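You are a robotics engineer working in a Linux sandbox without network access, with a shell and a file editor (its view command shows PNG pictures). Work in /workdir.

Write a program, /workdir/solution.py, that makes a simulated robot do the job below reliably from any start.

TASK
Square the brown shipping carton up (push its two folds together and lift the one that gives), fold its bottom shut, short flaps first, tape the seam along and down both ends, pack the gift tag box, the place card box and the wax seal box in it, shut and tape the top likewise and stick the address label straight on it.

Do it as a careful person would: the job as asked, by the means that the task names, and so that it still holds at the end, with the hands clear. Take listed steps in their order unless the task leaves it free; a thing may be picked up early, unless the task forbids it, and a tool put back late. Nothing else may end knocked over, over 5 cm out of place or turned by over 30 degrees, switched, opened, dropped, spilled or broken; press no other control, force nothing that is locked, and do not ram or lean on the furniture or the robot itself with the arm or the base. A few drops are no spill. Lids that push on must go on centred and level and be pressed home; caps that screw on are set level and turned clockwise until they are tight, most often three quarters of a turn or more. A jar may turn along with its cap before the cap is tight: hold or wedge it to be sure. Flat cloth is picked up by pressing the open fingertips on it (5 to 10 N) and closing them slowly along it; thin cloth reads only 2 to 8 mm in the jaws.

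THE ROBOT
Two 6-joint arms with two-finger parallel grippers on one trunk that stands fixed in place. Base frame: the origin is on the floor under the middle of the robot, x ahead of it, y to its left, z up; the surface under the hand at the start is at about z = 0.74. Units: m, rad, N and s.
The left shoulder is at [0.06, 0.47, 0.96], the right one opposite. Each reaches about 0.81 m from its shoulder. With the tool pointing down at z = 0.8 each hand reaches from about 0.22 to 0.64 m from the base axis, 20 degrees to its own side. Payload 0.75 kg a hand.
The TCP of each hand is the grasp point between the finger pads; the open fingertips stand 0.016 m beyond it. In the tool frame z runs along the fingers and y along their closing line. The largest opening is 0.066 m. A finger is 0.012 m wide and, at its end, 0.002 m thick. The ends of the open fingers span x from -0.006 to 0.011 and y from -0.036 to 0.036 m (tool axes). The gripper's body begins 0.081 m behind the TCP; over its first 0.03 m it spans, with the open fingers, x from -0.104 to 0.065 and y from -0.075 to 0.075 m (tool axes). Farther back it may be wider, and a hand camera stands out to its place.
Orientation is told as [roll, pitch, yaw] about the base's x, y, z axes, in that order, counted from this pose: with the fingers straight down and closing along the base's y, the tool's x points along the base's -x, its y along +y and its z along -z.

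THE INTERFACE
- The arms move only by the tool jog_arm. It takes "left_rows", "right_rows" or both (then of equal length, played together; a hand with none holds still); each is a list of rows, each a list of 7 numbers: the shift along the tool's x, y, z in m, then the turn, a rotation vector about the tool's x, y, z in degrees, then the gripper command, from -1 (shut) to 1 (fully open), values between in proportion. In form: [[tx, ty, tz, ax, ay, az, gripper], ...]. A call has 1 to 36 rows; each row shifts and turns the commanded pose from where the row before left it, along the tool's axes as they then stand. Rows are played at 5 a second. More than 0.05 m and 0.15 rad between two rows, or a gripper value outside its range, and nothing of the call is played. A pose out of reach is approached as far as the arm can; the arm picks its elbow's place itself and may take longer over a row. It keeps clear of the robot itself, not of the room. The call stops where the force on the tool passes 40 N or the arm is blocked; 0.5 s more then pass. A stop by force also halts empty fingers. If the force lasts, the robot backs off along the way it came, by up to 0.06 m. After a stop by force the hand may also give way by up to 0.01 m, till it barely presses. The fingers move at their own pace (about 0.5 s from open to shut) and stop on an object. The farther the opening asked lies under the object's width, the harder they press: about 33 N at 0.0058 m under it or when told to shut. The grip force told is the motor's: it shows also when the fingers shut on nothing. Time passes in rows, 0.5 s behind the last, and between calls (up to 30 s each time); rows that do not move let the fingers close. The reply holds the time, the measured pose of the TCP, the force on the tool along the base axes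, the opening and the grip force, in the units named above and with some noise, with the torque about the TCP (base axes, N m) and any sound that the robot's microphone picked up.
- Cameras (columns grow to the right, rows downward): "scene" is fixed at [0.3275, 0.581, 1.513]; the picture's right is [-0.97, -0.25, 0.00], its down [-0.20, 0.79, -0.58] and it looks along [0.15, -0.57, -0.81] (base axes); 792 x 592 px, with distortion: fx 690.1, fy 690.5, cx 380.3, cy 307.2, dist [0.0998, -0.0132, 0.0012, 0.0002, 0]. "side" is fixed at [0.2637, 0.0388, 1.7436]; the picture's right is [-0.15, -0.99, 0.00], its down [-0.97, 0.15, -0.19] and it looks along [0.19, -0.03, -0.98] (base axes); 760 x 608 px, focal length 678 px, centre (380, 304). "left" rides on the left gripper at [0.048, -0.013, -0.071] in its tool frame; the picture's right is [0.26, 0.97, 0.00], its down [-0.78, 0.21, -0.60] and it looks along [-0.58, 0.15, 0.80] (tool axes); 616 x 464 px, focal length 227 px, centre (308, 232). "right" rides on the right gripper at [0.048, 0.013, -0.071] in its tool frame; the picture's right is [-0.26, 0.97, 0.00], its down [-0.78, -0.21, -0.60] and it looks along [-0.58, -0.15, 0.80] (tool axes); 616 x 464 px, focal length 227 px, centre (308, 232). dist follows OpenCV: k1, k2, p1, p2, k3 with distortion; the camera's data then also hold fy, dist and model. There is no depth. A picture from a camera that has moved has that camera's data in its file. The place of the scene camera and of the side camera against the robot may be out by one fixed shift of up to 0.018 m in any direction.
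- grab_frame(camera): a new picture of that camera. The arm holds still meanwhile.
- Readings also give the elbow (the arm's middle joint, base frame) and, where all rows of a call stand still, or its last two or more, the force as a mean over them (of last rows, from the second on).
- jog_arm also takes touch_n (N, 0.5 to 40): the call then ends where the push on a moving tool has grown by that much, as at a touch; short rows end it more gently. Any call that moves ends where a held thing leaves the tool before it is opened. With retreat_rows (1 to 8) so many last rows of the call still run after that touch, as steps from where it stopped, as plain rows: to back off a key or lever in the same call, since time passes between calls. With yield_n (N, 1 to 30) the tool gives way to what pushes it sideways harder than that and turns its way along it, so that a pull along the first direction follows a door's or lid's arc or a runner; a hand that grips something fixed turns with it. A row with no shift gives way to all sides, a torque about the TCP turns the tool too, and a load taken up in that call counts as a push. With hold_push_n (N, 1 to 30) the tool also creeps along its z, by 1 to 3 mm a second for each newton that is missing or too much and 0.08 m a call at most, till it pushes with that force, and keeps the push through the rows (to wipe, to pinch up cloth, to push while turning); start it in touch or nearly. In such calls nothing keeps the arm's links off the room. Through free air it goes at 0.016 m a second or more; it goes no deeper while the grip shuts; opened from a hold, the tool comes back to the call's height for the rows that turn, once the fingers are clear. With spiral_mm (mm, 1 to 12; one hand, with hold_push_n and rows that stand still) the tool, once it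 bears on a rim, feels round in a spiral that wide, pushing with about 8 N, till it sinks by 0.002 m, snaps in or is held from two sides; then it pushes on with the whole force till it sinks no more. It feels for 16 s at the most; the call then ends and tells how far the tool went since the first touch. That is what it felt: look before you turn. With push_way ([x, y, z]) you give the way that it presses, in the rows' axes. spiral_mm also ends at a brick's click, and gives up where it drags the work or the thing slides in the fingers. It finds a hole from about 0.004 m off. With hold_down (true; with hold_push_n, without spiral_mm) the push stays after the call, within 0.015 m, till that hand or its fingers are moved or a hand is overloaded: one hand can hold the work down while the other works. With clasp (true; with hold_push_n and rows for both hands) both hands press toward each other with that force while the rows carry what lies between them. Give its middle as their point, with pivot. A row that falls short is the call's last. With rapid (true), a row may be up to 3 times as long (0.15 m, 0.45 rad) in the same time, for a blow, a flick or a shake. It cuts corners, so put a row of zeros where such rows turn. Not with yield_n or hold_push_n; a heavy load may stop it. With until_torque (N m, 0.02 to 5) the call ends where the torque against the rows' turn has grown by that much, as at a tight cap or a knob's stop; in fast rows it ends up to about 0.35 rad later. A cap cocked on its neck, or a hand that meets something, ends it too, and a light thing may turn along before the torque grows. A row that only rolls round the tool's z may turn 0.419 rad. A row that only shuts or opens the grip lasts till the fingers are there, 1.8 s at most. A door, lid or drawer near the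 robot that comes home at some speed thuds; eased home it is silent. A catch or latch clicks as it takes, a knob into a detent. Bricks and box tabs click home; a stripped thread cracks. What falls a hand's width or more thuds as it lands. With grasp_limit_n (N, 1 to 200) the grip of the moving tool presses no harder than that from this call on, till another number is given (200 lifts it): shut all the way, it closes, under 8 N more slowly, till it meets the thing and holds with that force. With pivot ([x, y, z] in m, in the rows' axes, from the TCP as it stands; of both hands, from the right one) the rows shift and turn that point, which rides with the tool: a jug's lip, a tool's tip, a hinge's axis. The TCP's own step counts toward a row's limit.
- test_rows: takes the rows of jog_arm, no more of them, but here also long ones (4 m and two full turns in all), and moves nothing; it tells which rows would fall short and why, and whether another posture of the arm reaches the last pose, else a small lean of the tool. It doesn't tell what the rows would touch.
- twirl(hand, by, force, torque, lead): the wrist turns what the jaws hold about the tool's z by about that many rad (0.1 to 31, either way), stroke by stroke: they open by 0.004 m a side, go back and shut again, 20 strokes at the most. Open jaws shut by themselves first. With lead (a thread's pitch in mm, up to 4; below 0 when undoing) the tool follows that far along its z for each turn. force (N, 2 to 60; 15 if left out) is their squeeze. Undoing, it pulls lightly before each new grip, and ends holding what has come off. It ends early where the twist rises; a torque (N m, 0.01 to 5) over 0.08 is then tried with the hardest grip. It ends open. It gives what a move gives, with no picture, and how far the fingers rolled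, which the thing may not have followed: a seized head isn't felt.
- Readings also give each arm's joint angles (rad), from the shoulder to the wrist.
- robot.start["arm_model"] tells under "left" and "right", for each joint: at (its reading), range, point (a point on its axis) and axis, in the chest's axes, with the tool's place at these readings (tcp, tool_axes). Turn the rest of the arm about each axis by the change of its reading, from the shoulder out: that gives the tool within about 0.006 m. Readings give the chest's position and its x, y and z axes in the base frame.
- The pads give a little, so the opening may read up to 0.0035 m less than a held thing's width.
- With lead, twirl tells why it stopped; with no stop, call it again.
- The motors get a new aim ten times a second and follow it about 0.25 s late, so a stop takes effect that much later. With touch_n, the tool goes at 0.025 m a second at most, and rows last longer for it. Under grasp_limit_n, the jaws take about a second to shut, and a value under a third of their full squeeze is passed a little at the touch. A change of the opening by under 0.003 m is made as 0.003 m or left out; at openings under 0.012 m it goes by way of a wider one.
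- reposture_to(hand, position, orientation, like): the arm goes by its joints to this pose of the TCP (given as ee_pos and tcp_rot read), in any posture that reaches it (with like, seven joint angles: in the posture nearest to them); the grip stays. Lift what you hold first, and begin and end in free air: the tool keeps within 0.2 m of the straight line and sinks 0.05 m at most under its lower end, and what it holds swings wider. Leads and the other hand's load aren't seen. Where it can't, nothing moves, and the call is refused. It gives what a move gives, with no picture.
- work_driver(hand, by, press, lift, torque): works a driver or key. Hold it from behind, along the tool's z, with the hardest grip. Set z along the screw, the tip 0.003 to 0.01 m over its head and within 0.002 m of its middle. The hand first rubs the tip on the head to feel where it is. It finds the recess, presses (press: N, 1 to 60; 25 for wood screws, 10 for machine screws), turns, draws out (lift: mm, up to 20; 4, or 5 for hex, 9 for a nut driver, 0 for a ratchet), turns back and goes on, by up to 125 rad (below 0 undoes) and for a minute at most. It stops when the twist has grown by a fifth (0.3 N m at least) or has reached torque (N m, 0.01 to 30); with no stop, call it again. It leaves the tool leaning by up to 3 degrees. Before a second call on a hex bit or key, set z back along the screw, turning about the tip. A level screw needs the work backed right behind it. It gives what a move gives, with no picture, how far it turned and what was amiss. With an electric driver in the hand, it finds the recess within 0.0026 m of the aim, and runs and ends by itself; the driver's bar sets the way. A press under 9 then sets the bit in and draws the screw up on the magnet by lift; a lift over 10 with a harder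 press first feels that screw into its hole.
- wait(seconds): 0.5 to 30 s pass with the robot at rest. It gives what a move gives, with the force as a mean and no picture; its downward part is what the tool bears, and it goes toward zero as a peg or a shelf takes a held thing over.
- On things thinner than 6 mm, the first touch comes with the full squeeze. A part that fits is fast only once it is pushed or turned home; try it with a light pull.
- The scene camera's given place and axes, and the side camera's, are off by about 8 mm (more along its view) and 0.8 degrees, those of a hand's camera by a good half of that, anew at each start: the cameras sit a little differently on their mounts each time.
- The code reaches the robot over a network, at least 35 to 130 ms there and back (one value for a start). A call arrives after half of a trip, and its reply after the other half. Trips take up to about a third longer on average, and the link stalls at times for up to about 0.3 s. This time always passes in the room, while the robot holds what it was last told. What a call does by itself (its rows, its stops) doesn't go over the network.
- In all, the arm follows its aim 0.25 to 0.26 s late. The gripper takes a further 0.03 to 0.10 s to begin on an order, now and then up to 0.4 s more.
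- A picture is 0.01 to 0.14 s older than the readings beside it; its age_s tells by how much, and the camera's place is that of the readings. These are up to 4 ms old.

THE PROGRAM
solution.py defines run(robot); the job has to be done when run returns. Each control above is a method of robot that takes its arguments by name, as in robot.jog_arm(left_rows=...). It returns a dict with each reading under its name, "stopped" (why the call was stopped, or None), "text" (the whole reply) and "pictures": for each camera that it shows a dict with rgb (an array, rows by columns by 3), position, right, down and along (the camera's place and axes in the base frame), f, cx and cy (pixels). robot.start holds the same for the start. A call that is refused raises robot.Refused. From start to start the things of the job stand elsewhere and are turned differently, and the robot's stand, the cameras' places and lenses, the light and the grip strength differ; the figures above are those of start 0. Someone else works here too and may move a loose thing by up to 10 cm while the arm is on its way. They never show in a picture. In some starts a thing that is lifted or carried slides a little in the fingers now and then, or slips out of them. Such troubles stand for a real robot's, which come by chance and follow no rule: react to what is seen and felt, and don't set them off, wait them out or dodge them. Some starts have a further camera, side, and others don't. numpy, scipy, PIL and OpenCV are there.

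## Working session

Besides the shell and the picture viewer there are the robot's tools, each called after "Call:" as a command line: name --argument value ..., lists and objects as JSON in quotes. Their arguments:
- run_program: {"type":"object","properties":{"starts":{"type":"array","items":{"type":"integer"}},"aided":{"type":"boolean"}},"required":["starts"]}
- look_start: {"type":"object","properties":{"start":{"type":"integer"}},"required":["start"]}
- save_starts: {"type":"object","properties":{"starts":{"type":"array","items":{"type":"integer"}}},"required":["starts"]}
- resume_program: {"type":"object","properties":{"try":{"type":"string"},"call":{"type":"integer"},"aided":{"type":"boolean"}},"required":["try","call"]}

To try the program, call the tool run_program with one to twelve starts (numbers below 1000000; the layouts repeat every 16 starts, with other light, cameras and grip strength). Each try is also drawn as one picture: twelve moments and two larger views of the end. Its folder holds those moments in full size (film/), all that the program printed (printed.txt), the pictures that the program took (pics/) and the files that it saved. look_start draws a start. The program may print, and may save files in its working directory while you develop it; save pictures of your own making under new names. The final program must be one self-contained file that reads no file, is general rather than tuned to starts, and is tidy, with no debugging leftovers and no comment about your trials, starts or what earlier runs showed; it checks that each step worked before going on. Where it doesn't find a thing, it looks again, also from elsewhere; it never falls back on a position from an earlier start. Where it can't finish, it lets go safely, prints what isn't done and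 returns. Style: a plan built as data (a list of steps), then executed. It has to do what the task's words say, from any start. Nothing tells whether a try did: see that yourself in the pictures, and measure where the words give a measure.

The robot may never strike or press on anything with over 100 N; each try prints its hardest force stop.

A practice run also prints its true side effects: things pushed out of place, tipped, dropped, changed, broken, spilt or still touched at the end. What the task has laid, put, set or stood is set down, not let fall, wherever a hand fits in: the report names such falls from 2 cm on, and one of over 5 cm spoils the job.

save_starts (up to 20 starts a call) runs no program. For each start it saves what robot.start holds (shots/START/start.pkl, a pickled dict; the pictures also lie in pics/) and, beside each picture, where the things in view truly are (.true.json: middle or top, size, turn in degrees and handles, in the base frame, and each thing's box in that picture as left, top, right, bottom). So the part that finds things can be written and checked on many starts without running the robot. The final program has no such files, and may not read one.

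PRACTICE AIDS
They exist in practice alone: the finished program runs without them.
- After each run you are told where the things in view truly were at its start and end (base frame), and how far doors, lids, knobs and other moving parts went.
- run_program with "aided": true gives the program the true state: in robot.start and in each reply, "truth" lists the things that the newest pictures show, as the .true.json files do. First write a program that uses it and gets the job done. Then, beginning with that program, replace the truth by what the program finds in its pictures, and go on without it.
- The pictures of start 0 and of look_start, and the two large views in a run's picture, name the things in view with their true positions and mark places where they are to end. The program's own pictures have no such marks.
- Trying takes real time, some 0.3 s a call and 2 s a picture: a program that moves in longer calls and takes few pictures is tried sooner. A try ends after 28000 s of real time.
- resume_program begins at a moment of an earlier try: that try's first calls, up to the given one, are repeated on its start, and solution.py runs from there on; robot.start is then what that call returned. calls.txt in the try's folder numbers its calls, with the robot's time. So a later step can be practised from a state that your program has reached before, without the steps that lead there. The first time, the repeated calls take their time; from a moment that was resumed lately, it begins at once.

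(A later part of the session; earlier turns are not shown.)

```bash
cd /workdir && cat src/h_square.py src/i_turn.py src/j_pack.py
```

```text
# ---------------------------------------------------------------- squaring the carton up

SHEARS = (2, 20, 35, 50, 65, 85)
FIRST_BEND, LAST_BEND = 100, 136                        # the creases keep about 35 and 86 degrees of these


def on_ledge(carton, forward, height):
    """The shut fingertips before the flat carton, where its lowest flap stands out from under the others."""
    return tips_at(carton.level((0.025, forward - 0.13, height)), aim(slant(carton.w, 43), -carton.u))


def on_lower_flap(carton):
    """The open fingertips on the lowest flap of the slanted carton."""
    R = aim(slant(carton.w, 53), -EZ)
    return Pose(carton.level((0, -0.107, CARD)) - R @ vec(0.008, 0, 0.016), R)


def at_fold(carton, angle):
    """The corner of the shut fingertips at the right fold, with the right wall lifted so far."""
    R, t = aim(slant(-carton.u, 14 + 0.8 * angle), carton.u), rad(angle)
    return Pose(carton.level((0.106 + 0.148 * np.cos(t), -0.03, 0.148 * np.sin(t) - 0.002)) - R @ vec(-0.001, 0, 0.016), R)


def on_wall(carton, angle):
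    """The shut fingertips on the right wall, lifted so far."""
    wall = carton.pose @ Pose(LENGTH / 2 * EX, rot(-rad(angle) * EY))
    return tips_at(wall((0.135, -0.028, -0.004)), aim(slant(-carton.u, min(60, 15 + 0.8 * angle)), carton.u))


def bending_costs(cell, carton, sites):
    pin = on_lower_flap(carton)
    hands = [(cell.left, pin), (cell.left, pin + (0.025 * EZ - 0.022 * carton.w)),
             (cell.right, on_wall(carton, LAST_BEND)), (cell.right, on_wall(carton, 35) + 0.04 * carton.u)]
    return site_costs(cell, carton.sheared(38), sites, hands + rolling_hands(cell, carton.sheared(86)), carton.sheared(LAST_BEND).blocks())


def lifting_costs(cell, carton, sites):
    hands = [(cell.left, on_ledge(carton, 0, 0.005)), (cell.right, at_fold(carton, 2) + 0.008 * carton.u),
             (cell.right, at_fold(carton, 45)), (cell.right, on_wall(carton, FIRST_BEND)),
             (cell.right, flap_holds(cell, carton.sheared(38))[cell.right][0])]
    return site_costs(cell, carton, sites, hands, carton.sheared(FIRST_BEND + 6).blocks())


def on_flat(carton, arm):
    """The open fingertips on the flat carton, near the fold on the hand's side."""
    point = carton.level((0.085 - 0.125 * arm.side, -0.03, 0.007))
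    return tips_at(point, aim(slant(outward(arm, point), 13), -outward(arm, point)))


def drag_flat(cell, carton, site):
    """Both hands press on the flat carton and draw it to a site."""
    ways = []
    for arm in (cell.left, cell.right):
        touch, arm.grip = on_flat(carton, arm), 0.5
        ways.append(Way(arm, [[touch + 0.09 * EZ, touch + 0.025 * EZ, touch + 0.003 * EZ, touch.pushing(-6 * EZ)]]))
    cell.approach("carton", *ways)
    cell.move({way.arm: way.path[2:] for way in ways}, 0.04)
    slide(cell, [cell.left, cell.right], cell.carton, site, 3, 0.04)
    cell.move({way.arm: [way.arm.goal + 0.002 * EZ, way.arm.goal + 0.08 * EZ] for way in ways}, 0.1)
    return cell.locate(site)


def lift_fold(cell):
    """The left hand pins the lowest flap down; the right one pushes the right fold in, lifts it and bends the walls up."""
    left, right = cell.left, cell.right
    carton = cell.known("carton", *map(cell.carton.sheared, SHEARS))
    if carton.shear > rad(14):
        return
    site, gain = best_site(cell, carton, [lifting_costs, holding(*((arm, on_flat(carton, arm)) for arm in (left, right)))], [bending_costs])
    if gain > 0.8 * DETOUR:
        carton = drag_flat(cell, carton, site)
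    left.grip = right.grip = -1.0

    def touches(carton):
        return {left: on_ledge(carton, -0.001, 0.002), right: at_fold(carton, 1.7) + 0.009 * carton.u}

    cell.approach("carton", *(Way(arm, [[touch + 0.1 * EZ, touch + 0.02 * EZ, touch]]) for arm, touch in touches(carton).items()))
    carton = cell.carton
    cell.move({arm: [touch + 0.004 * EZ, touch.pushing(-4 * EZ)] for arm, touch in touches(carton).items()}, 0.03)
    rise = {arm: np.clip(arm.miss[2], -0.004, 0.004) * EZ for arm in (left, right)}
    cell.move({left: on_ledge(carton, 0, 0.008) + rise[left], right: touches(carton)[right] + (rise[right] + 0.002 * EZ)}, 0.03)
    cell.settle(left)
    pin = on_ledge(carton, 0.016, 0.005) + rise[left]
    cell.move({left: [pin + 0.003 * EZ, pin.pushing(1.5 * carton.w - 8 * EZ)]}, 0.02)
    arc = [(at_fold(carton, angle) + rise[right]).pushing(-3 * carton.u) for angle in (2, 8, 18, 30, 45, 60)]
    cell.move({right: arc[:4]}, 0.04)
    lifted, support = cell.spot(cell.views(), [carton.sheared(28), carton], 0.03)
    if support >= SEEN and lifted.shear > rad(14):
        cell.move({right: arc[4:] + [on_wall(carton, angle).pushing(-2 * carton.u) for angle in range(70, FIRST_BEND + 1, 10)]}, 0.07)
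        cell.call("wait", seconds=1)
        cell.move({right: [on_wall(carton, angle) for angle in (85, 70, 55, 40)]}, 0.1)
    else:
        cell.move({right: eased(arc[2::-1])}, 0.05)
    cell.move({left: [pin + 0.003 * EZ, pin + (0.025 * EZ - 0.014 * carton.w), pin + (0.12 * EZ - 0.03 * carton.w)],
               right: [right.goal, right.goal + (0.03 * carton.u + 0.02 * EZ), right.goal + (0.04 * carton.u + 0.12 * EZ)]}, 0.12)
    if cell.locate(*map(carton.sheared, (35, 50, 20, 2))).shear < rad(14):
        raise Trouble("the carton is still flat")


def bend_square(cell):
    """The left hand holds the lower wall; the right one bends the others far over, so that they spring back to upright."""
    left, right = cell.left, cell.right
    lift_fold(cell)
    carton = cell.carton
    if carton.shear > rad(80):
        return
    carton = bring(cell, bending_costs)
    left.grip, right.grip = 1.0, -1.0
    u, w, pin = carton.u, carton.w, on_lower_flap(carton)
    arc = [on_wall(carton, angle).pushing(-2 * u) for angle in np.linspace(deg(carton.shear), LAST_BEND, 11)]
    back = [on_wall(carton, angle) for angle in (120, 105, 90, 78)]
    hold = Way(left, [[pin + (0.14 * EZ - 0.05 * w), pin + (0.025 * EZ - 0.022 * w), pin + 0.008 * EZ, pin, pin.pushing(-10 * EZ)]])
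    bend = Way(right, [[arc[0] + (0.05 * u + 0.12 * EZ), arc[0] + 0.04 * u] + arc + back + [back[-1] + (0.06 * u + 0.1 * EZ)]])
    cell.approach("carton", hold, bend)
    cell.move({left: hold.path[2:]}, 0.05)
    cell.move({right: bend.path[2:-5]}, 0.1)
    cell.call("wait", seconds=8)
    cell.move({right: bend.path[-5:-1]}, 0.1)
    cell.move({left: hold.path[3::-1], right: bend.path[-1]}, 0.12)
    if cell.locate(*map(cell.carton.sheared, SHEARS[::-1])).shear < rad(76):
        raise Trouble("the carton is not square")
# ---------------------------------------------------------------- turning the carton over

def rolling_hold(carton, lean=25):
    """In the lying carton's frame: the pose in which the left hand pinches the upper of the flaps toward the robot."""
    point = vec(WIDTH * np.cos(carton.shear) - 0.018, 0.026 - HEIGHT / 2 - FLAP, WIDTH * np.sin(carton.shear) + CARD / 2)
    return tips_at(point, aim(heading(rad(90 - lean)), -EX))


def rolled(carton):
    """The carton as it stands when it has been rolled away from the robot, and the point that it rolls on."""
    stance, end = ("upturned", HEIGHT / 2 + FLAP) if carton.stance == "lying" else ("upright", HEIGHT / 2 + CARD)
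    middle = carton.level((WIDTH / 2 * np.cos(carton.shear), end + CARD + WIDTH / 2, 0))
    return Carton(stance, np.r_[middle[:2], carton.x[2:4]]), vec(0, end, -CARD)


def rolling_path(carton, site, hold):
    pivot, start, end = rolled(carton)[1], carton.pose @ hold, site.pose @ hold
    path = [backed(start, 0.045) + 0.08 * EZ, backed(start, 0.045), start]
    for angle in range(6, 91, 6):
        t = np.clip((angle - 12) / 60, 0, 1)
        R = carton.level.toward(site.level, t).R @ rot(-rad(angle) * EX)
        path.append(Pose(carton.pose(pivot) * (1 - t) + site.pose(pivot) * t - R @ pivot, R) @ hold)
    return path + [backed(end, 0.05)]


def rolling_hands(cell, carton):
    """The left hand's poses as it begins to roll the lying carton."""
    path = rolling_path(carton, rolled(carton)[0], rolling_hold(carton))
    return [(cell.left, path[k]) for k in (1, 2, 5)]


def roll_up(cell, stance):
    """The left hand takes the lying carton by a flap, and rolls it onto its far end at a site that suits the work to come."""
    arm, carton = cell.left, cell.carton
    if carton.stance != stance:
        carton = cell.known("carton", rolled(carton)[0])
    if carton.stance == stance:
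        return
    standing = rolled(carton)[0]
    work = [packing_costs] * (stance == "upright") + [closing_costs, taping_costs]
    site = best_site(cell, standing, [holding((arm, standing.pose @ rolling_hold(carton))), work[0]], work[1:])[0]
    arm.grip = 0.2
    way = Way(arm, [rolling_path(carton, site, rolling_hold(carton, lean)) for lean in (25, 33, 15, 41)], cell.obstacles("carton"))
    cell.approach("carton", way)
    cell.move({arm: way.path[2]}, 0.08)
    cell.pinch(arm)
    cell.move({arm: way.path[3:-1]}, 0.1)
    cell.release([arm], 0.04)
    cell.move({arm: way.path[-1]}, 0.1)
    cell.things["carton"] = site
    if cell.locate(site, carton).stance != stance:
        raise Trouble("the carton has not stayed standing")


def tipped(carton):
    """The upturned carton as it lies when it has been tipped away from the robot."""
    middle = carton.level((WIDTH / 2 * np.cos(carton.shear), WIDTH / 2 + CARD + FLAP + HEIGHT / 2, 0))
    return Carton("tipped", np.r_[middle[:2], carton.x[2], np.pi - carton.shear])


def tipping_path(carton, site, arm):
    """The shut fingertips press on an end wall, at its upper near corner, and go round the carton's far foot, which they
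    draw over the table so that the carton comes to lie at the site."""
    first = carton.level @ Pose((WIDTH / 2 + CARD) * EY)
    last = site.level @ tipped(carton).level.inv() @ first

    def at(angle, force=0.0, off=0.0):
        foot = first.toward(last, np.clip((angle - 8) / 52, 0, 1)) @ Pose(R=rot(-rad(angle) * EX))
        point, inward = foot((-arm.side * (END + off) - 0.057 / np.tan(carton.shear), 0.015 - WIDTH, 0.15)), arm.side * foot.R[:, 0]
        return tips_at(point, aim(slant(inward, 80), foot.R[:, 1])).pushing(force * inward)

    return ([at(0, off=0.04) + 0.09 * EZ, at(0, off=0.02), at(0)] + [at(angle, 8) for angle in range(0, 91, 5)]
            + [at(90), at(90, off=0.025), at(90, off=0.04) + 0.1 * EZ])


def tip_over(cell):
    """Both hands clasp the taped carton by its ends and tip it onto its far wall."""
    carton, arms = cell.carton, (cell.left, cell.right)
    if carton.stance == "upturned":
        carton = cell.known("carton", tipped(carton))
    if carton.stance == "tipped":
        return
    lying = tipped(carton)
    hands = [(arm, pose) for arm in arms for pose in tipping_path(carton, lying, arm)[-10::4]]
    site = best_site(cell, lying, [holding(*hands, *rolling_hands(cell, lying))])[0]
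    cell.left.grip = cell.right.grip = -1.0
    ways = [Way(arm, [tipping_path(carton, site, arm)]) for arm in arms]
    cell.approach("carton", *ways)
    for first, last, speed in ((2, 4, 0.04), (4, -2, 0.08), (-2, None, 0.15)):
        cell.move({way.arm: way.path[first:last] for way in ways}, speed)
    carton, cell.things["carton"] = cell.carton, site
    if cell.locate(site, carton).stance != "tipped":
        raise Trouble("the carton has not tipped over")


# ---------------------------------------------------------------- taking things and packing the boxes

FLOOR = TABLE + 0.0065                                  # of the upright carton
SLOTS = dict(zip(BOXES, ((0.056, 18), (-0.054, -18), (0.0, 0))))        # where along the carton, and how far the hand rolls


def lowest(blocks):
    return np.vstack(corners(blocks))[:, 2].min()


def grasp_path(arm, thing, hold, lean):
    """Down to a grasp and up again. The hand leans by a rotation vector, told in the thing's frame."""
    upright = thing.pose @ hold
    grasp, inward = tips_at(upright(TIP), rot(thing.pose.R @ lean) @ upright.R), -outward(arm, upright.p)
    return [grasp + (0.12 * EZ + 0.03 * inward), grasp + 0.04 * EZ, grasp, grasp + 0.04 * EZ, grasp + (0.18 * EZ + 0.06 * inward)]


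def take(cell, arm, name, options, opening, force):
    """Grasps a thing by the best of these (hold, lean) and lifts it."""
    thing, arm.grip = cell.known(name), grip_for(opening)
    way = Way(arm, [grasp_path(arm, thing, *option) for option in options], cell.obstacles(name, "board"), 0.17)
    cell.approach(name, way)
    cell.move({arm: way.path[2] + 0.03 * EZ})
    cell.move({arm: way.path[2]}, 0.08)
    cell.grip(arm, 0, 6, grasp_limit_n=force)
    if abs(arm.opening - KINDS[name].width) > 0.008:
        cell.release([arm], opening)
        raise Trouble(f"the fingers have missed the {name}")
    arm.grasp = options[way.choice][0]
    arm.lifted = way.path[2] @ arm.grasp.inv()
    cell.carry(arm, name, arm.grasp)
    cell.move({arm: way.path[3:]}, 0.12)


def put_back(cell, arm):
    """Sets what an arm carries down where it was taken, or a little aside if something else has come too near."""
    with suppress(Trouble):
        cell.check_hold(arm)
    name, paths = arm.carried, []
    shifts = [np.zeros(3)] + [0.013 * heading(a) for a in rad(np.arange(0, 360, 45))]
    for shift, share in product(shifts, (1, 0.5, 0)):
        down = (arm.lifted @ arm.grasp.toward(arm.hold, share)) + shift
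        down += (lowest(cell.things[name].blocks()) - lowest(placed(down, arm.held))) * EZ
        paths.append([down + (0.16 * EZ - 0.05 * outward(arm, down.p)), down + 0.09 * EZ, down + 0.04 * EZ, down])
    way = Way(arm, paths, cell.obstacles("board"), 0.15)
    cell.begin(way)
    cell.move({arm: way.path[2]}, 0.12)
    cell.move({arm: way.path[3].pushing(-10 * arm.load[0] * EZ)}, 0.05)
    laid, arm.push = arm.pose @ arm.hold.inv(), np.zeros(3)
    cell.things[name] = cell.things[name].at(np.r_[laid.p[:2], np.arctan2(laid.R[1, 0], laid.R[0, 0])])
    cell.release([arm], arm.opening + 0.022)
    cell.move({arm: way.path[2::-1]}, 0.12)


def box_hold(name):
    """The hold on a box that has the fingertips 0.042 m beyond the carton's middle when the box lies near its far wall."""
    half = KINDS[name].blocks[0][1]
    return tips_at(vec(0, half[1] - 0.025, half[2] - 0.012), aim(slant(EY, 26), -EY))


def packing_path(carton, name, held):
    """From over the open carton down to a box's slot, with the held blocks just on the floor."""
    (along, roll), half = SLOTS[name], KINDS[name].blocks[0][1]

    def at(along, roll, height):
        box = carton.level @ Pose((along, 0.067 - half[1], 0.03), rot(-rad(roll) * EY))
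        hand = box @ box_hold(name)
        shift = np.clip(box.p - hand(held[0][0].p), -0.01, 0.01) * (1, 1, 0)
        return hand + (shift + (FLOOR + height - lowest(placed(hand, held))) * EZ)

    return [at(0, -12, 0.2), at(0, -12, 0.175), at(0, -8, 0.12), at(0.6 * along, roll, 0.06), at(along, roll, 0.03), at(along, roll, 0)]


def packing_costs(cell, carton, sites):
    paths = [packing_path(carton, name, placed(box_hold(name).inv(), KINDS[name].blocks)) for name in BOXES if name in cell.things]
    return site_costs(cell, carton, sites, [(cell.right, pose) for path in paths for pose in path[1::2]])


def seen_inside(cell, name):
    """Whether the right hand's camera shows at least 3 square centimetres of the box's colour low in the carton."""
    places = cell.carton.level(table_grid(np.arange(-0.1, 0.1, 0.002), np.arange(-0.07, 0.07, 0.002), 0.03).reshape(-1, 3))
    return np.sum(agreement(cell.views("right"), KINDS[name].patches[0][0], places) > 0.4) * 0.002 ** 2 > 0.0003


def pack(cell, name):
    """The right hand takes a box from the board and sets it down in the carton."""
    arm = cell.right
    cell.known("carton")
    if arm.carried != name:
        bring(cell, packing_costs)
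        holds = [Pose(R=rot(turn * EZ)) @ box_hold(name) for turn in (0, np.pi)]
        take(cell, arm, name, [(hold, rad(lean) * EY) for lean in (0, 12, -12) for hold in holds], 0.066, 12)
    cell.check_hold(arm)
    way = Way(arm, [packing_path(cell.carton, name, arm.held)])
    cell.approach("carton", way)
    cell.move({arm: way.path[2:4]}, 0.15)
    cell.settle(arm)
    cell.move({arm: way.path[4:]}, 0.05)
    cell.release([arm], KINDS[name].width + 0.008)
    cell.move({arm: way.path[-2:2:-1]}, 0.1)
    inside = seen_inside(cell, name)
    cell.move({arm: way.path[2::-1]}, 0.15)
    if not inside:
        raise Trouble(f"the {name} is not to be seen in the carton")
    del cell.things[name]
```

```bash
cd /workdir && cat src/k_fold.py src/l_tape.py
```

```text
# ---------------------------------------------------------------- folding an end shut

def on_flap(carton, k, angle, radius, shift, R, force=0.0, off=0.0, finger=0.0):
    """The pose that pushes on a standing carton's flap, folded so far, at that distance from its crease."""
    hinge, t = carton.hinge(k), rad(angle)
    normal = hinge.R @ vec(-np.cos(t), 0, np.sin(t))
    point = hinge(radius * vec(np.sin(t), 0, np.cos(t))) + (CARD / 2 + off) * normal + shift
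    return pressing(point, normal, R, finger).pushing(-force * normal)


def flap_path(carton, k, last, radius, shift, axes, force, finger=0.0):
    """From clear above a flap onto it, and round with it to the last angle; axes(angle) gives the hand's axes."""
    first = min(deg(carton.flaps[k]), last - 20)

    def at(angle, force=0.0, off=0.0):
        return on_flap(carton, k, angle, radius, shift, axes(angle), force, off, finger)

    angles = np.linspace(first, last, int((last - first) / 12) + 2)
    return [at(first, off=0.03) + 0.04 * EZ, at(first, off=0.018)] + [at(a, force * min(1, (a - first) / 45)) for a in angles]


def short_path(carton, arm, last, across):
    inward = arm.side * carton.u
    return flap_path(carton, 2 + arm.side, last, 0.05, across * carton.w, lambda a: aim(slant(inward, 50 - a / 8), -inward), 5)


def holding_path(carton, arm):
    """One open finger presses the short flap on its side down; then the hand rights itself, a finger on each flap."""
    inward, k, where = arm.side * carton.u, 2 + arm.side, 0.046 * carton.w

    def axes(lean):
        return aim(rot(rad(10) * carton.u) @ slant(inward, lean), -carton.w)

    finger = -0.0345 * np.sign(axes(0)[:, 1] @ inward)
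    path = flap_path(carton, k, 97, 0.0725, where, lambda a: axes(28), 3.5, finger)
    path += [on_flap(carton, k, 97, 0.0725, where, axes(lean), force, 0, finger) for lean, force in ((17, 3.5), (6, 7))]
    return path + [path[-1] + 0.015 * EZ, path[-1] + (0.1 * EZ - 0.04 * outward(arm, carton.top))]


def long_flap_hold(carton, arm, k, angle, lean=65, roll=-1):
    """The pose that pinches a long flap, folded so far, by its end on the hand's side."""
    inward, flap = arm.side * carton.u, carton.hinge(k) @ Pose(R=rot(rad(angle) * EY))
    z = inward * np.sin(rad(lean)) - flap.R[:, 2] * np.cos(rad(lean))
    return tips_at(flap(0.048 * EZ) - 0.08 * inward, aim(z, roll * flap.R[:, 2]))


def pinching_way(cell, arm, k):
    """The fingers take a long flap by its end, turn it about its crease and let it come back half way."""
    carton, paths, arm.grip = cell.carton, [], grip_for(0.03)
    angles = np.linspace(min(deg(carton.flaps[k]), 50), 78, 9)
    for how in ((65, -1), (65, 1), (75, -1), (75, 1)):
        start, *poses = (long_flap_hold(carton, arm, k, angle, *how) for angle in (*angles, 68, 58, 48))
        pushing = [pose.pushing(-(3 + angle / 25) * EZ) for pose, angle in zip(poses, angles[1:])]
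        paths.append([backed(start, 0.045) + 0.03 * EZ, backed(start, 0.045), start] + pushing + poses[-3:])
    return Way(arm, paths, cell.obstacles("carton"))


def folding_costs(cell, carton, sites, holder, helper):
    """The costs of shutting an end with one hand as the holder of the short flaps."""
    hands = [(holder, pose) for pose in holding_path(carton, holder)[-3:-1]]
    hands += [(arm, pose) for arm in (holder, helper) for pose in short_path(carton, arm, 100, 0)[1::5]]
    hands += [(arm, long_flap_hold(carton, arm, k, angle)) for arm, k in ((helper, 0), (holder, 2)) for angle in (0, 78)]
    return site_costs(cell, carton, sites, hands)


def closing_costs(cell, carton, sites):
    return np.minimum(folding_costs(cell, carton, sites, cell.left, cell.right), folding_costs(cell, carton, sites, cell.right, cell.left))


def fold_states(carton):
    return [carton.folded(*angles) for angles in ((0, 57, 0, 57), (42, 88, 42, 88), (42, 88, 0, 88), (0, 0, 0, 0))]


def fold_short_flaps(cell):
    """Both hands fold the short flaps in together. They spring back half way."""
    carton = cell.known("carton", *fold_states(cell.carton))
    if carton.flaps[1::2].min() > rad(40):
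        return
    carton = bring(cell, closing_costs, taping_costs)
    cell.left.grip = cell.right.grip = -1.0
    ways = [Way(arm, [short_path(carton, arm, 100, 0)]) for arm in (cell.left, cell.right)]
    cell.approach("carton", *ways)
    cell.move({way.arm: way.path[2:] for way in ways}, 0.1)
    cell.call("wait", seconds=3)
    cell.move({way.arm: eased(way.path[:-4:-1]) + [way.path[-3] + (0.06 * EZ - 0.02 * way.arm.side * carton.u)] for way in ways}, 0.12)
    cell.things["carton"] = cell.carton.folded(0, 57, 0, 57)
    if cell.locate(*fold_states(cell.carton)[::3]).flaps[1::2].min() < rad(40):
        raise Trouble("the short flaps have not stayed folded")


def hold_short_flaps(cell, holder, helper):
    """Both hands press the short flaps down, and the holder takes both over. Returns the path by which it is to leave."""
    carton, holder.grip, helper.grip = cell.carton, 1.0, -1.0
    hold, press = Way(holder, [holding_path(carton, holder)]), Way(helper, [short_path(carton, helper, 93, -0.02)])
    cell.approach("carton", hold, press)
    cell.move({holder: hold.path[2:-4], helper: press.path[2:]}, 0.08)
    cell.move({holder: hold.path[-4:-2]}, 0.05)
    cell.move({helper: [helper.goal + 0.01 * EZ, helper.goal + (0.07 * EZ - 0.06 * helper.side * carton.u)]}, 0.1)
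    return hold.path[-2:]


def turn_long_flap(cell, way, last):
    cell.move({way.arm: way.path[2]}, 0.08)
    cell.pinch(way.arm)
    cell.move({way.arm: way.path[3:last]}, 0.1)


def fold_long_flaps(cell):
    """One hand holds the short flaps down while the other folds the near long flap over them; then it folds the far flap.
    With both flaps in their fingers, the hands slide the carton to a better site for taping if there is need."""
    carton, arms = cell.known("carton", *fold_states(cell.carton)), (cell.left, cell.right)
    holder, helper = min(arms, arms[::-1], key=lambda pair: folding_costs(cell, carton, carton.x[None, :3], *pair)[0])
    if carton.flaps[1::2].min() < rad(80) or carton.flaps[0] < rad(25):
        leaving = hold_short_flaps(cell, holder, helper)
        near = pinching_way(cell, helper, 0)
        cell.begin(near)
        turn_long_flap(cell, near, -3)
        cell.move({holder: leaving}, 0.1)
    else:
        near = pinching_way(cell, helper, 0)
        cell.approach("carton", near)
        turn_long_flap(cell, near, -3)
    cell.things["carton"] = cell.carton.folded(78, 88, deg(cell.carton.flaps[2]), 88)
    far = pinching_way(cell, holder, 2)
    cell.begin(far)
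    turn_long_flap(cell, far, 5)
    cell.move({helper: near.path[-3:], holder: far.path[5:-3]}, 0.1)
    cell.call("wait", seconds=6)
    cell.move({holder: far.path[-3:]}, 0.1)
    carton = cell.things["carton"] = cell.carton.folded(42, 88, 42, 88)
    site, gain = best_site(cell, carton, [taping_costs, holding(*((arm, arm.goal) for arm in arms))])
    if gain > 0.6:
        slide(cell, arms, carton, site, 2)
    cell.release(arms, 0.02)
    cell.move({arm: backed(arm.goal, 0.05) for arm in arms}, 0.1)
    flaps = cell.locate(cell.carton, *fold_states(cell.carton)[::2]).flaps
    if flaps[::2].min() < rad(25) or flaps[1::2].min() < rad(78):
        raise Trouble("the long flaps have not stayed over the short ones")


# ---------------------------------------------------------------- taping a seam

TAIL = 0.044
GUN_HOLD = tips_at(vec(-0.072, -0.0276, -0.0155), aim(slant(EX, 42), -EX))


def gun_on(carton, hold, along, depth, face, lean, force=0.0, off=0.0):
    """The hand's pose with the gun's roller on the seam's line, so far along it to the left and so far below the top.
    face is -90 on the right end, 0 on the top and 90 on the left end; lean is the gun's slope."""
    ahead = -carton.u
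    normal = ahead * np.sin(rad(face)) + EZ * np.cos(rad(face))
    nose, side = -(ahead * np.cos(rad(lean)) + EZ * np.sin(rad(lean))), np.cross(EZ, ahead)
    R = np.column_stack([nose, np.cross(side, nose), side])
    roller = carton.top + along * ahead - depth * EZ + (ROLLER_RADIUS + off) * normal
    return (Pose(roller - R @ ROLLER, R) @ hold).pushing(-force * normal + 0.2 * force * np.cross(side, normal))


# The gun's way, leg by leg: along, depth, face, lean, force and how far off the carton.
GUN_LEGS = {
    "wait": [(0.16, 0, 0, 42, 0, 0.15)],
    "over": [(0.02, 0, 0, 44, 0, 0.12), (-0.07, 0, 0, 46, 0, 0.09), (-END, 0, -25, 51, 0, 0.05), (-END, 0, -90, 63, 0, 0.012),
             (-END, TAIL, -90, 72, 0, 0.007)],
    "start": [(-END, TAIL, -90, 73, 0), (-END, TAIL, -90, 75, 7, -0.016), (-END, 0.02, -90, 73, 7, -0.016), (-END, -0.004, -90, 69, 6, -0.013),
              (-END, -0.018, -90, 67, 3, -0.012), (-0.1, 0, 0, 66, 4), (-0.1, 0, 0, 67, 0, 0.008), (-0.085, 0, 0, 68, 0, 0.008),
              (-0.083, 0, 0, 69, 8, -0.002), (-0.05, 0, 0, 75, 8, -0.002)],
    "along": [(along, 0, 0, 79, 8, -0.002) for along in (-0.025, 0.02, 0.065, 0.105)] + [(0.1, 0, 0, lean, 4) for lean in (70, 60, 50, 40)],
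    "edge": [(0.1, 0, 0, 31, 8, -0.006), (END + 0.005, 0, 0, 29, 8, -0.006), (END + 0.014, 0, 0, 28, 7, -0.003), (END + 0.022, 0.002, 0, 26, 4),
             (END, 0, 90, 25, 0, 0.006)],
    "down": [(END, 0.002, 90, 25, 4), *((END, depth, 90, 25, 10, -0.006) for depth in (0.003, 0.017, 0.031))],
    "cut": [(END, 0.031, 90, lean, 7, -0.004) for lean in (35, 41, 46, 51, 56)],
    "away": [(END, 0.036, 90, 48, 0, 0.02), (END, 0, 90, 45, 0, 0.025), (END, 0, 10, 42, 0, 0.1)]}

HOLDER_ASIDE = [(0.014, 0), (0.014, 0.014), (-0.042, 0.014), (-0.042, 0), (-0.042, 0, 8)]      # across, height and force


def gun_legs(carton, arm, hold):
    """The tracks of the gun's legs, and by how much of the allowed slack the gun has to be turned askew."""
    path = [gun_on(carton, hold, *where) for leg in GUN_LEGS.values() for where in leg]
    track, worst = arm.bend(path, hold.inv()(ROLLER), carton.level.R @ np.diag(rad(vec(4, 2, 8))))
    entries = iter(zip(track, (pose.push for pose in path)))
    return {name: [next(entries) for _ in leg] for name, leg in GUN_LEGS.items()}, worst


def flat_on(carton, along, turn, across, height, force=0.0):
    """The pose in which the back of the shut fingers lies flat across the seam."""
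    way = rot(rad(turn) * EZ) @ carton.w
    R = aim(slant(way, 70), EZ)
    return Pose(carton.top - along * carton.u + across * carton.w + height * EZ - R @ vec(-0.001, 0, 0.016), R).pushing(-force * EZ)


def shutting_path(carton, along, turn):
    """The fingers come down flat on both long flaps, and go with the far one's edge till both are shut."""
    first = min(carton.flaps[2], rad(70))
    path = [flat_on(carton, along, turn, 0.014 + FLAP * (1 - np.sin(a)), FLAP * np.cos(a), 14 * (a - first) / (np.pi / 2 - first))
            for a in np.linspace(first, np.pi / 2, 5)]
    return [path[0] + (0.04 * EZ - 0.06 * carton.w), path[0] + 0.018 * EZ] + path


def backstop(carton, off, force=0.0):
    """The pose in which the open fingertips bear on the right end, either side of the tape."""
    R = aim(slant(-carton.u, 55), EZ)
    return tips_at(carton.top + (END + 0.003 + off) * carton.u - 0.035 * EZ, R).pushing(-force * carton.u)


def taping_costs(cell, carton, sites):
    """The gun has to be turned askew where the seam runs too straight away from the left shoulder or begins too far from
    it, and where it runs so far across that the wrist would be straight."""
    x, y = (sites[:, :2] - shoulder("left")[:2]).T
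    distance, across = np.hypot(x, y), deg(np.arctan2(y, x) - sites[:, 2])
    askew = np.maximum(2.9 - 0.09 * across + 30 * (distance - 0.54) + 8.7 * (carton.top[2] - 0.909), 0.1 * across - 1.6)
    gun = [gun_on(carton, GUN_HOLD, *where) @ GUN_HOLD.inv() for where in (GUN_LEGS["over"][-1], GUN_LEGS["down"][-1], GUN_LEGS["away"][0])]
    hands = [(cell.right, flat_on(carton, 0.035, 0, across, 0)) for across in (0.014, -0.042)]
    cost = site_costs(cell, carton.folded(90, 90, 90, 90), sites, hands, [block for pose in gun for block in placed(pose, GUN.blocks)])
    return cost + 0.6 * np.maximum(0, askew) ** 3 + lack(distance - 0.47, 0.04) + lack(sites[:, 0] - 0.35, 0.05)


def holder_way(cell, legs):
    """The way for the hand that holds the flaps shut, out of the way of the gun's arm, and its along and turn."""
    arm, carton, found = cell.right, cell.carton, []
    passing = [block for q, _ in legs["over"][-3:] + legs["start"][::2] for block in arm_blocks(cell.left, q)]
    for place in product((0.035, 0.015, 0.055), (0, -10, 10, 20, -20)):
        way = Way(arm, [shutting_path(carton, *place) + [flat_on(carton, *place, -0.042, 0)]], cell.obstacles("carton"), 0.45)
        if way.path:
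            room = clearance(passing, arm_blocks(arm, arm.trace(way.path, way.q)[-2]))
            found.append((min(0.012, room) + 0.05 * way.ease - 0.0001 * len(found), way, place))
    if not found:
        raise Trouble("the flaps are out of reach")
    return max(found, key=lambda f: f[0])[1:]


def tape_shares(carton, views):
    """How much tape shows along the seam and down the right and the left end."""
    def share(points, normal):
        points = carton.top + np.array(points) @ carton.level.R.T
        facing = [view for view in views if unit(view.pose.p - points.mean(0)) @ normal > 0.25]
        return max([agreement([view], is_tape, points).mean() for view in facing], default=0)

    seam = [(along, across, 0) for along in np.arange(-0.09, 0.091, 0.01) for across in (-0.012, 0.012)]
    ends = [[(k * END, across, -depth) for depth in (0.01, 0.018, 0.026, 0.034) for across in (-0.01, 0, 0.01)] for k in (1, -1)]
    return share(seam, EZ), share(ends[0], carton.u), share(ends[1], -carton.u)


def run_tape(cell):
    """The right hand holds the flaps shut and then backs the carton, while the left one runs the gun up the right end,
    along the seam and down the left end, and tilts it till the blade cuts."""
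    left, right = cell.left, cell.right
    cell.travel({left: gun_legs(cell.carton, left, left.hold)[0]["wait"][0][0]})
    cell.check_hold(left)
    right.grip = -1.0
    holder, place = holder_way(cell, gun_legs(cell.carton, left, left.hold)[0])
    cell.approach("carton", holder)
    right.point = vec(-0.008, 0, -0.002)
    cell.move({right: holder.path[2:-1]}, 0.05)
    carton, support = cell.carton.folded(90, 90, 90, 90).fitted(cell.views(), WIDE)
    legs, askew = gun_legs(carton, left, left.hold)
    if support < SEEN or askew > 2.5:
        raise Trouble("the carton is not shut, or not where the gun can be run over it")
    cell.things["carton"] = carton
    cell.glide({left: legs["over"][:-2]}, 0.15)
    cell.settle(left)
    cell.glide({left: legs["over"][-2:]}, 0.08)
    cell.glide({left: legs["start"]}, 0.033)
    cell.move({right: [flat_on(carton, *place, *where) for where in HOLDER_ASIDE]}, 0.08)
    cell.glide({left: legs["along"]}, 0.05)
    cell.move({right: right.goal + 0.04 * EZ}, 0.1)
    right.point, right.grip = TIP, 1.0
    stop = Way(right, [[backstop(carton, 0.04) + 0.07 * EZ, backstop(carton, 0.015), backstop(carton, 0, 1)]])
    cell.begin(stop)
    cell.move({right: stop.path[2]}, 0.04)
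    cell.glide({left: legs["edge"]}, 0.03)
    cell.glide({left: legs["down"], right: [(right.aim, -force * carton.u) for force in (2, 6)]}, 0.03)
    for tilt in legs["cut"]:
        cell.glide({left: [tilt]}, 0.06)
        if "snap" in cell.reply.get("heard", ""):
            break
    cell.glide({left: legs["away"][:1], right: [(right.aim, np.zeros(3))]}, 0.06)
    cell.glide({left: legs["away"][1:]}, 0.12)
    cell.move({right: stop.path[1::-1]})


def tape_seam(cell):
    """Takes the gun, tapes the seam, puts the gun back and looks at the tape."""
    left = cell.left
    carton = cell.known("carton", cell.carton.folded(42, 88, 42, 88), cell.carton.folded(90, 90, 90, 90))
    if carton.flaps[::2].max() < rad(65) and best_site(cell, carton, [taping_costs])[1] > 2 * DETOUR:
        if left.carried:
            put_back(cell, left)
        fold_long_flaps(cell)
    if not left.carried:
        leans = (0, 0), (6, 0), (-6, 0), (6, 6), (-12, 0), (12, 8), (18, 10)
        take(cell, left, "tape gun", [(GUN_HOLD, rad(vec(*lean, 0))) for lean in leans], 0.047, 200)
    run_tape(cell)
    put_back(cell, left)
    cell.watch(cell.carton.top)
    views = cell.views()
    carton = cell.locate(cell.carton, cell.carton.folded(42, 88, 42, 88), views=views)
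    seam, *ends = tape_shares(carton, views)
    if carton.flaps.min() < rad(80) or seam < 0.85 or min(ends) < 0.7:
        raise Trouble("the tape does not run along the seam and down both ends")
```

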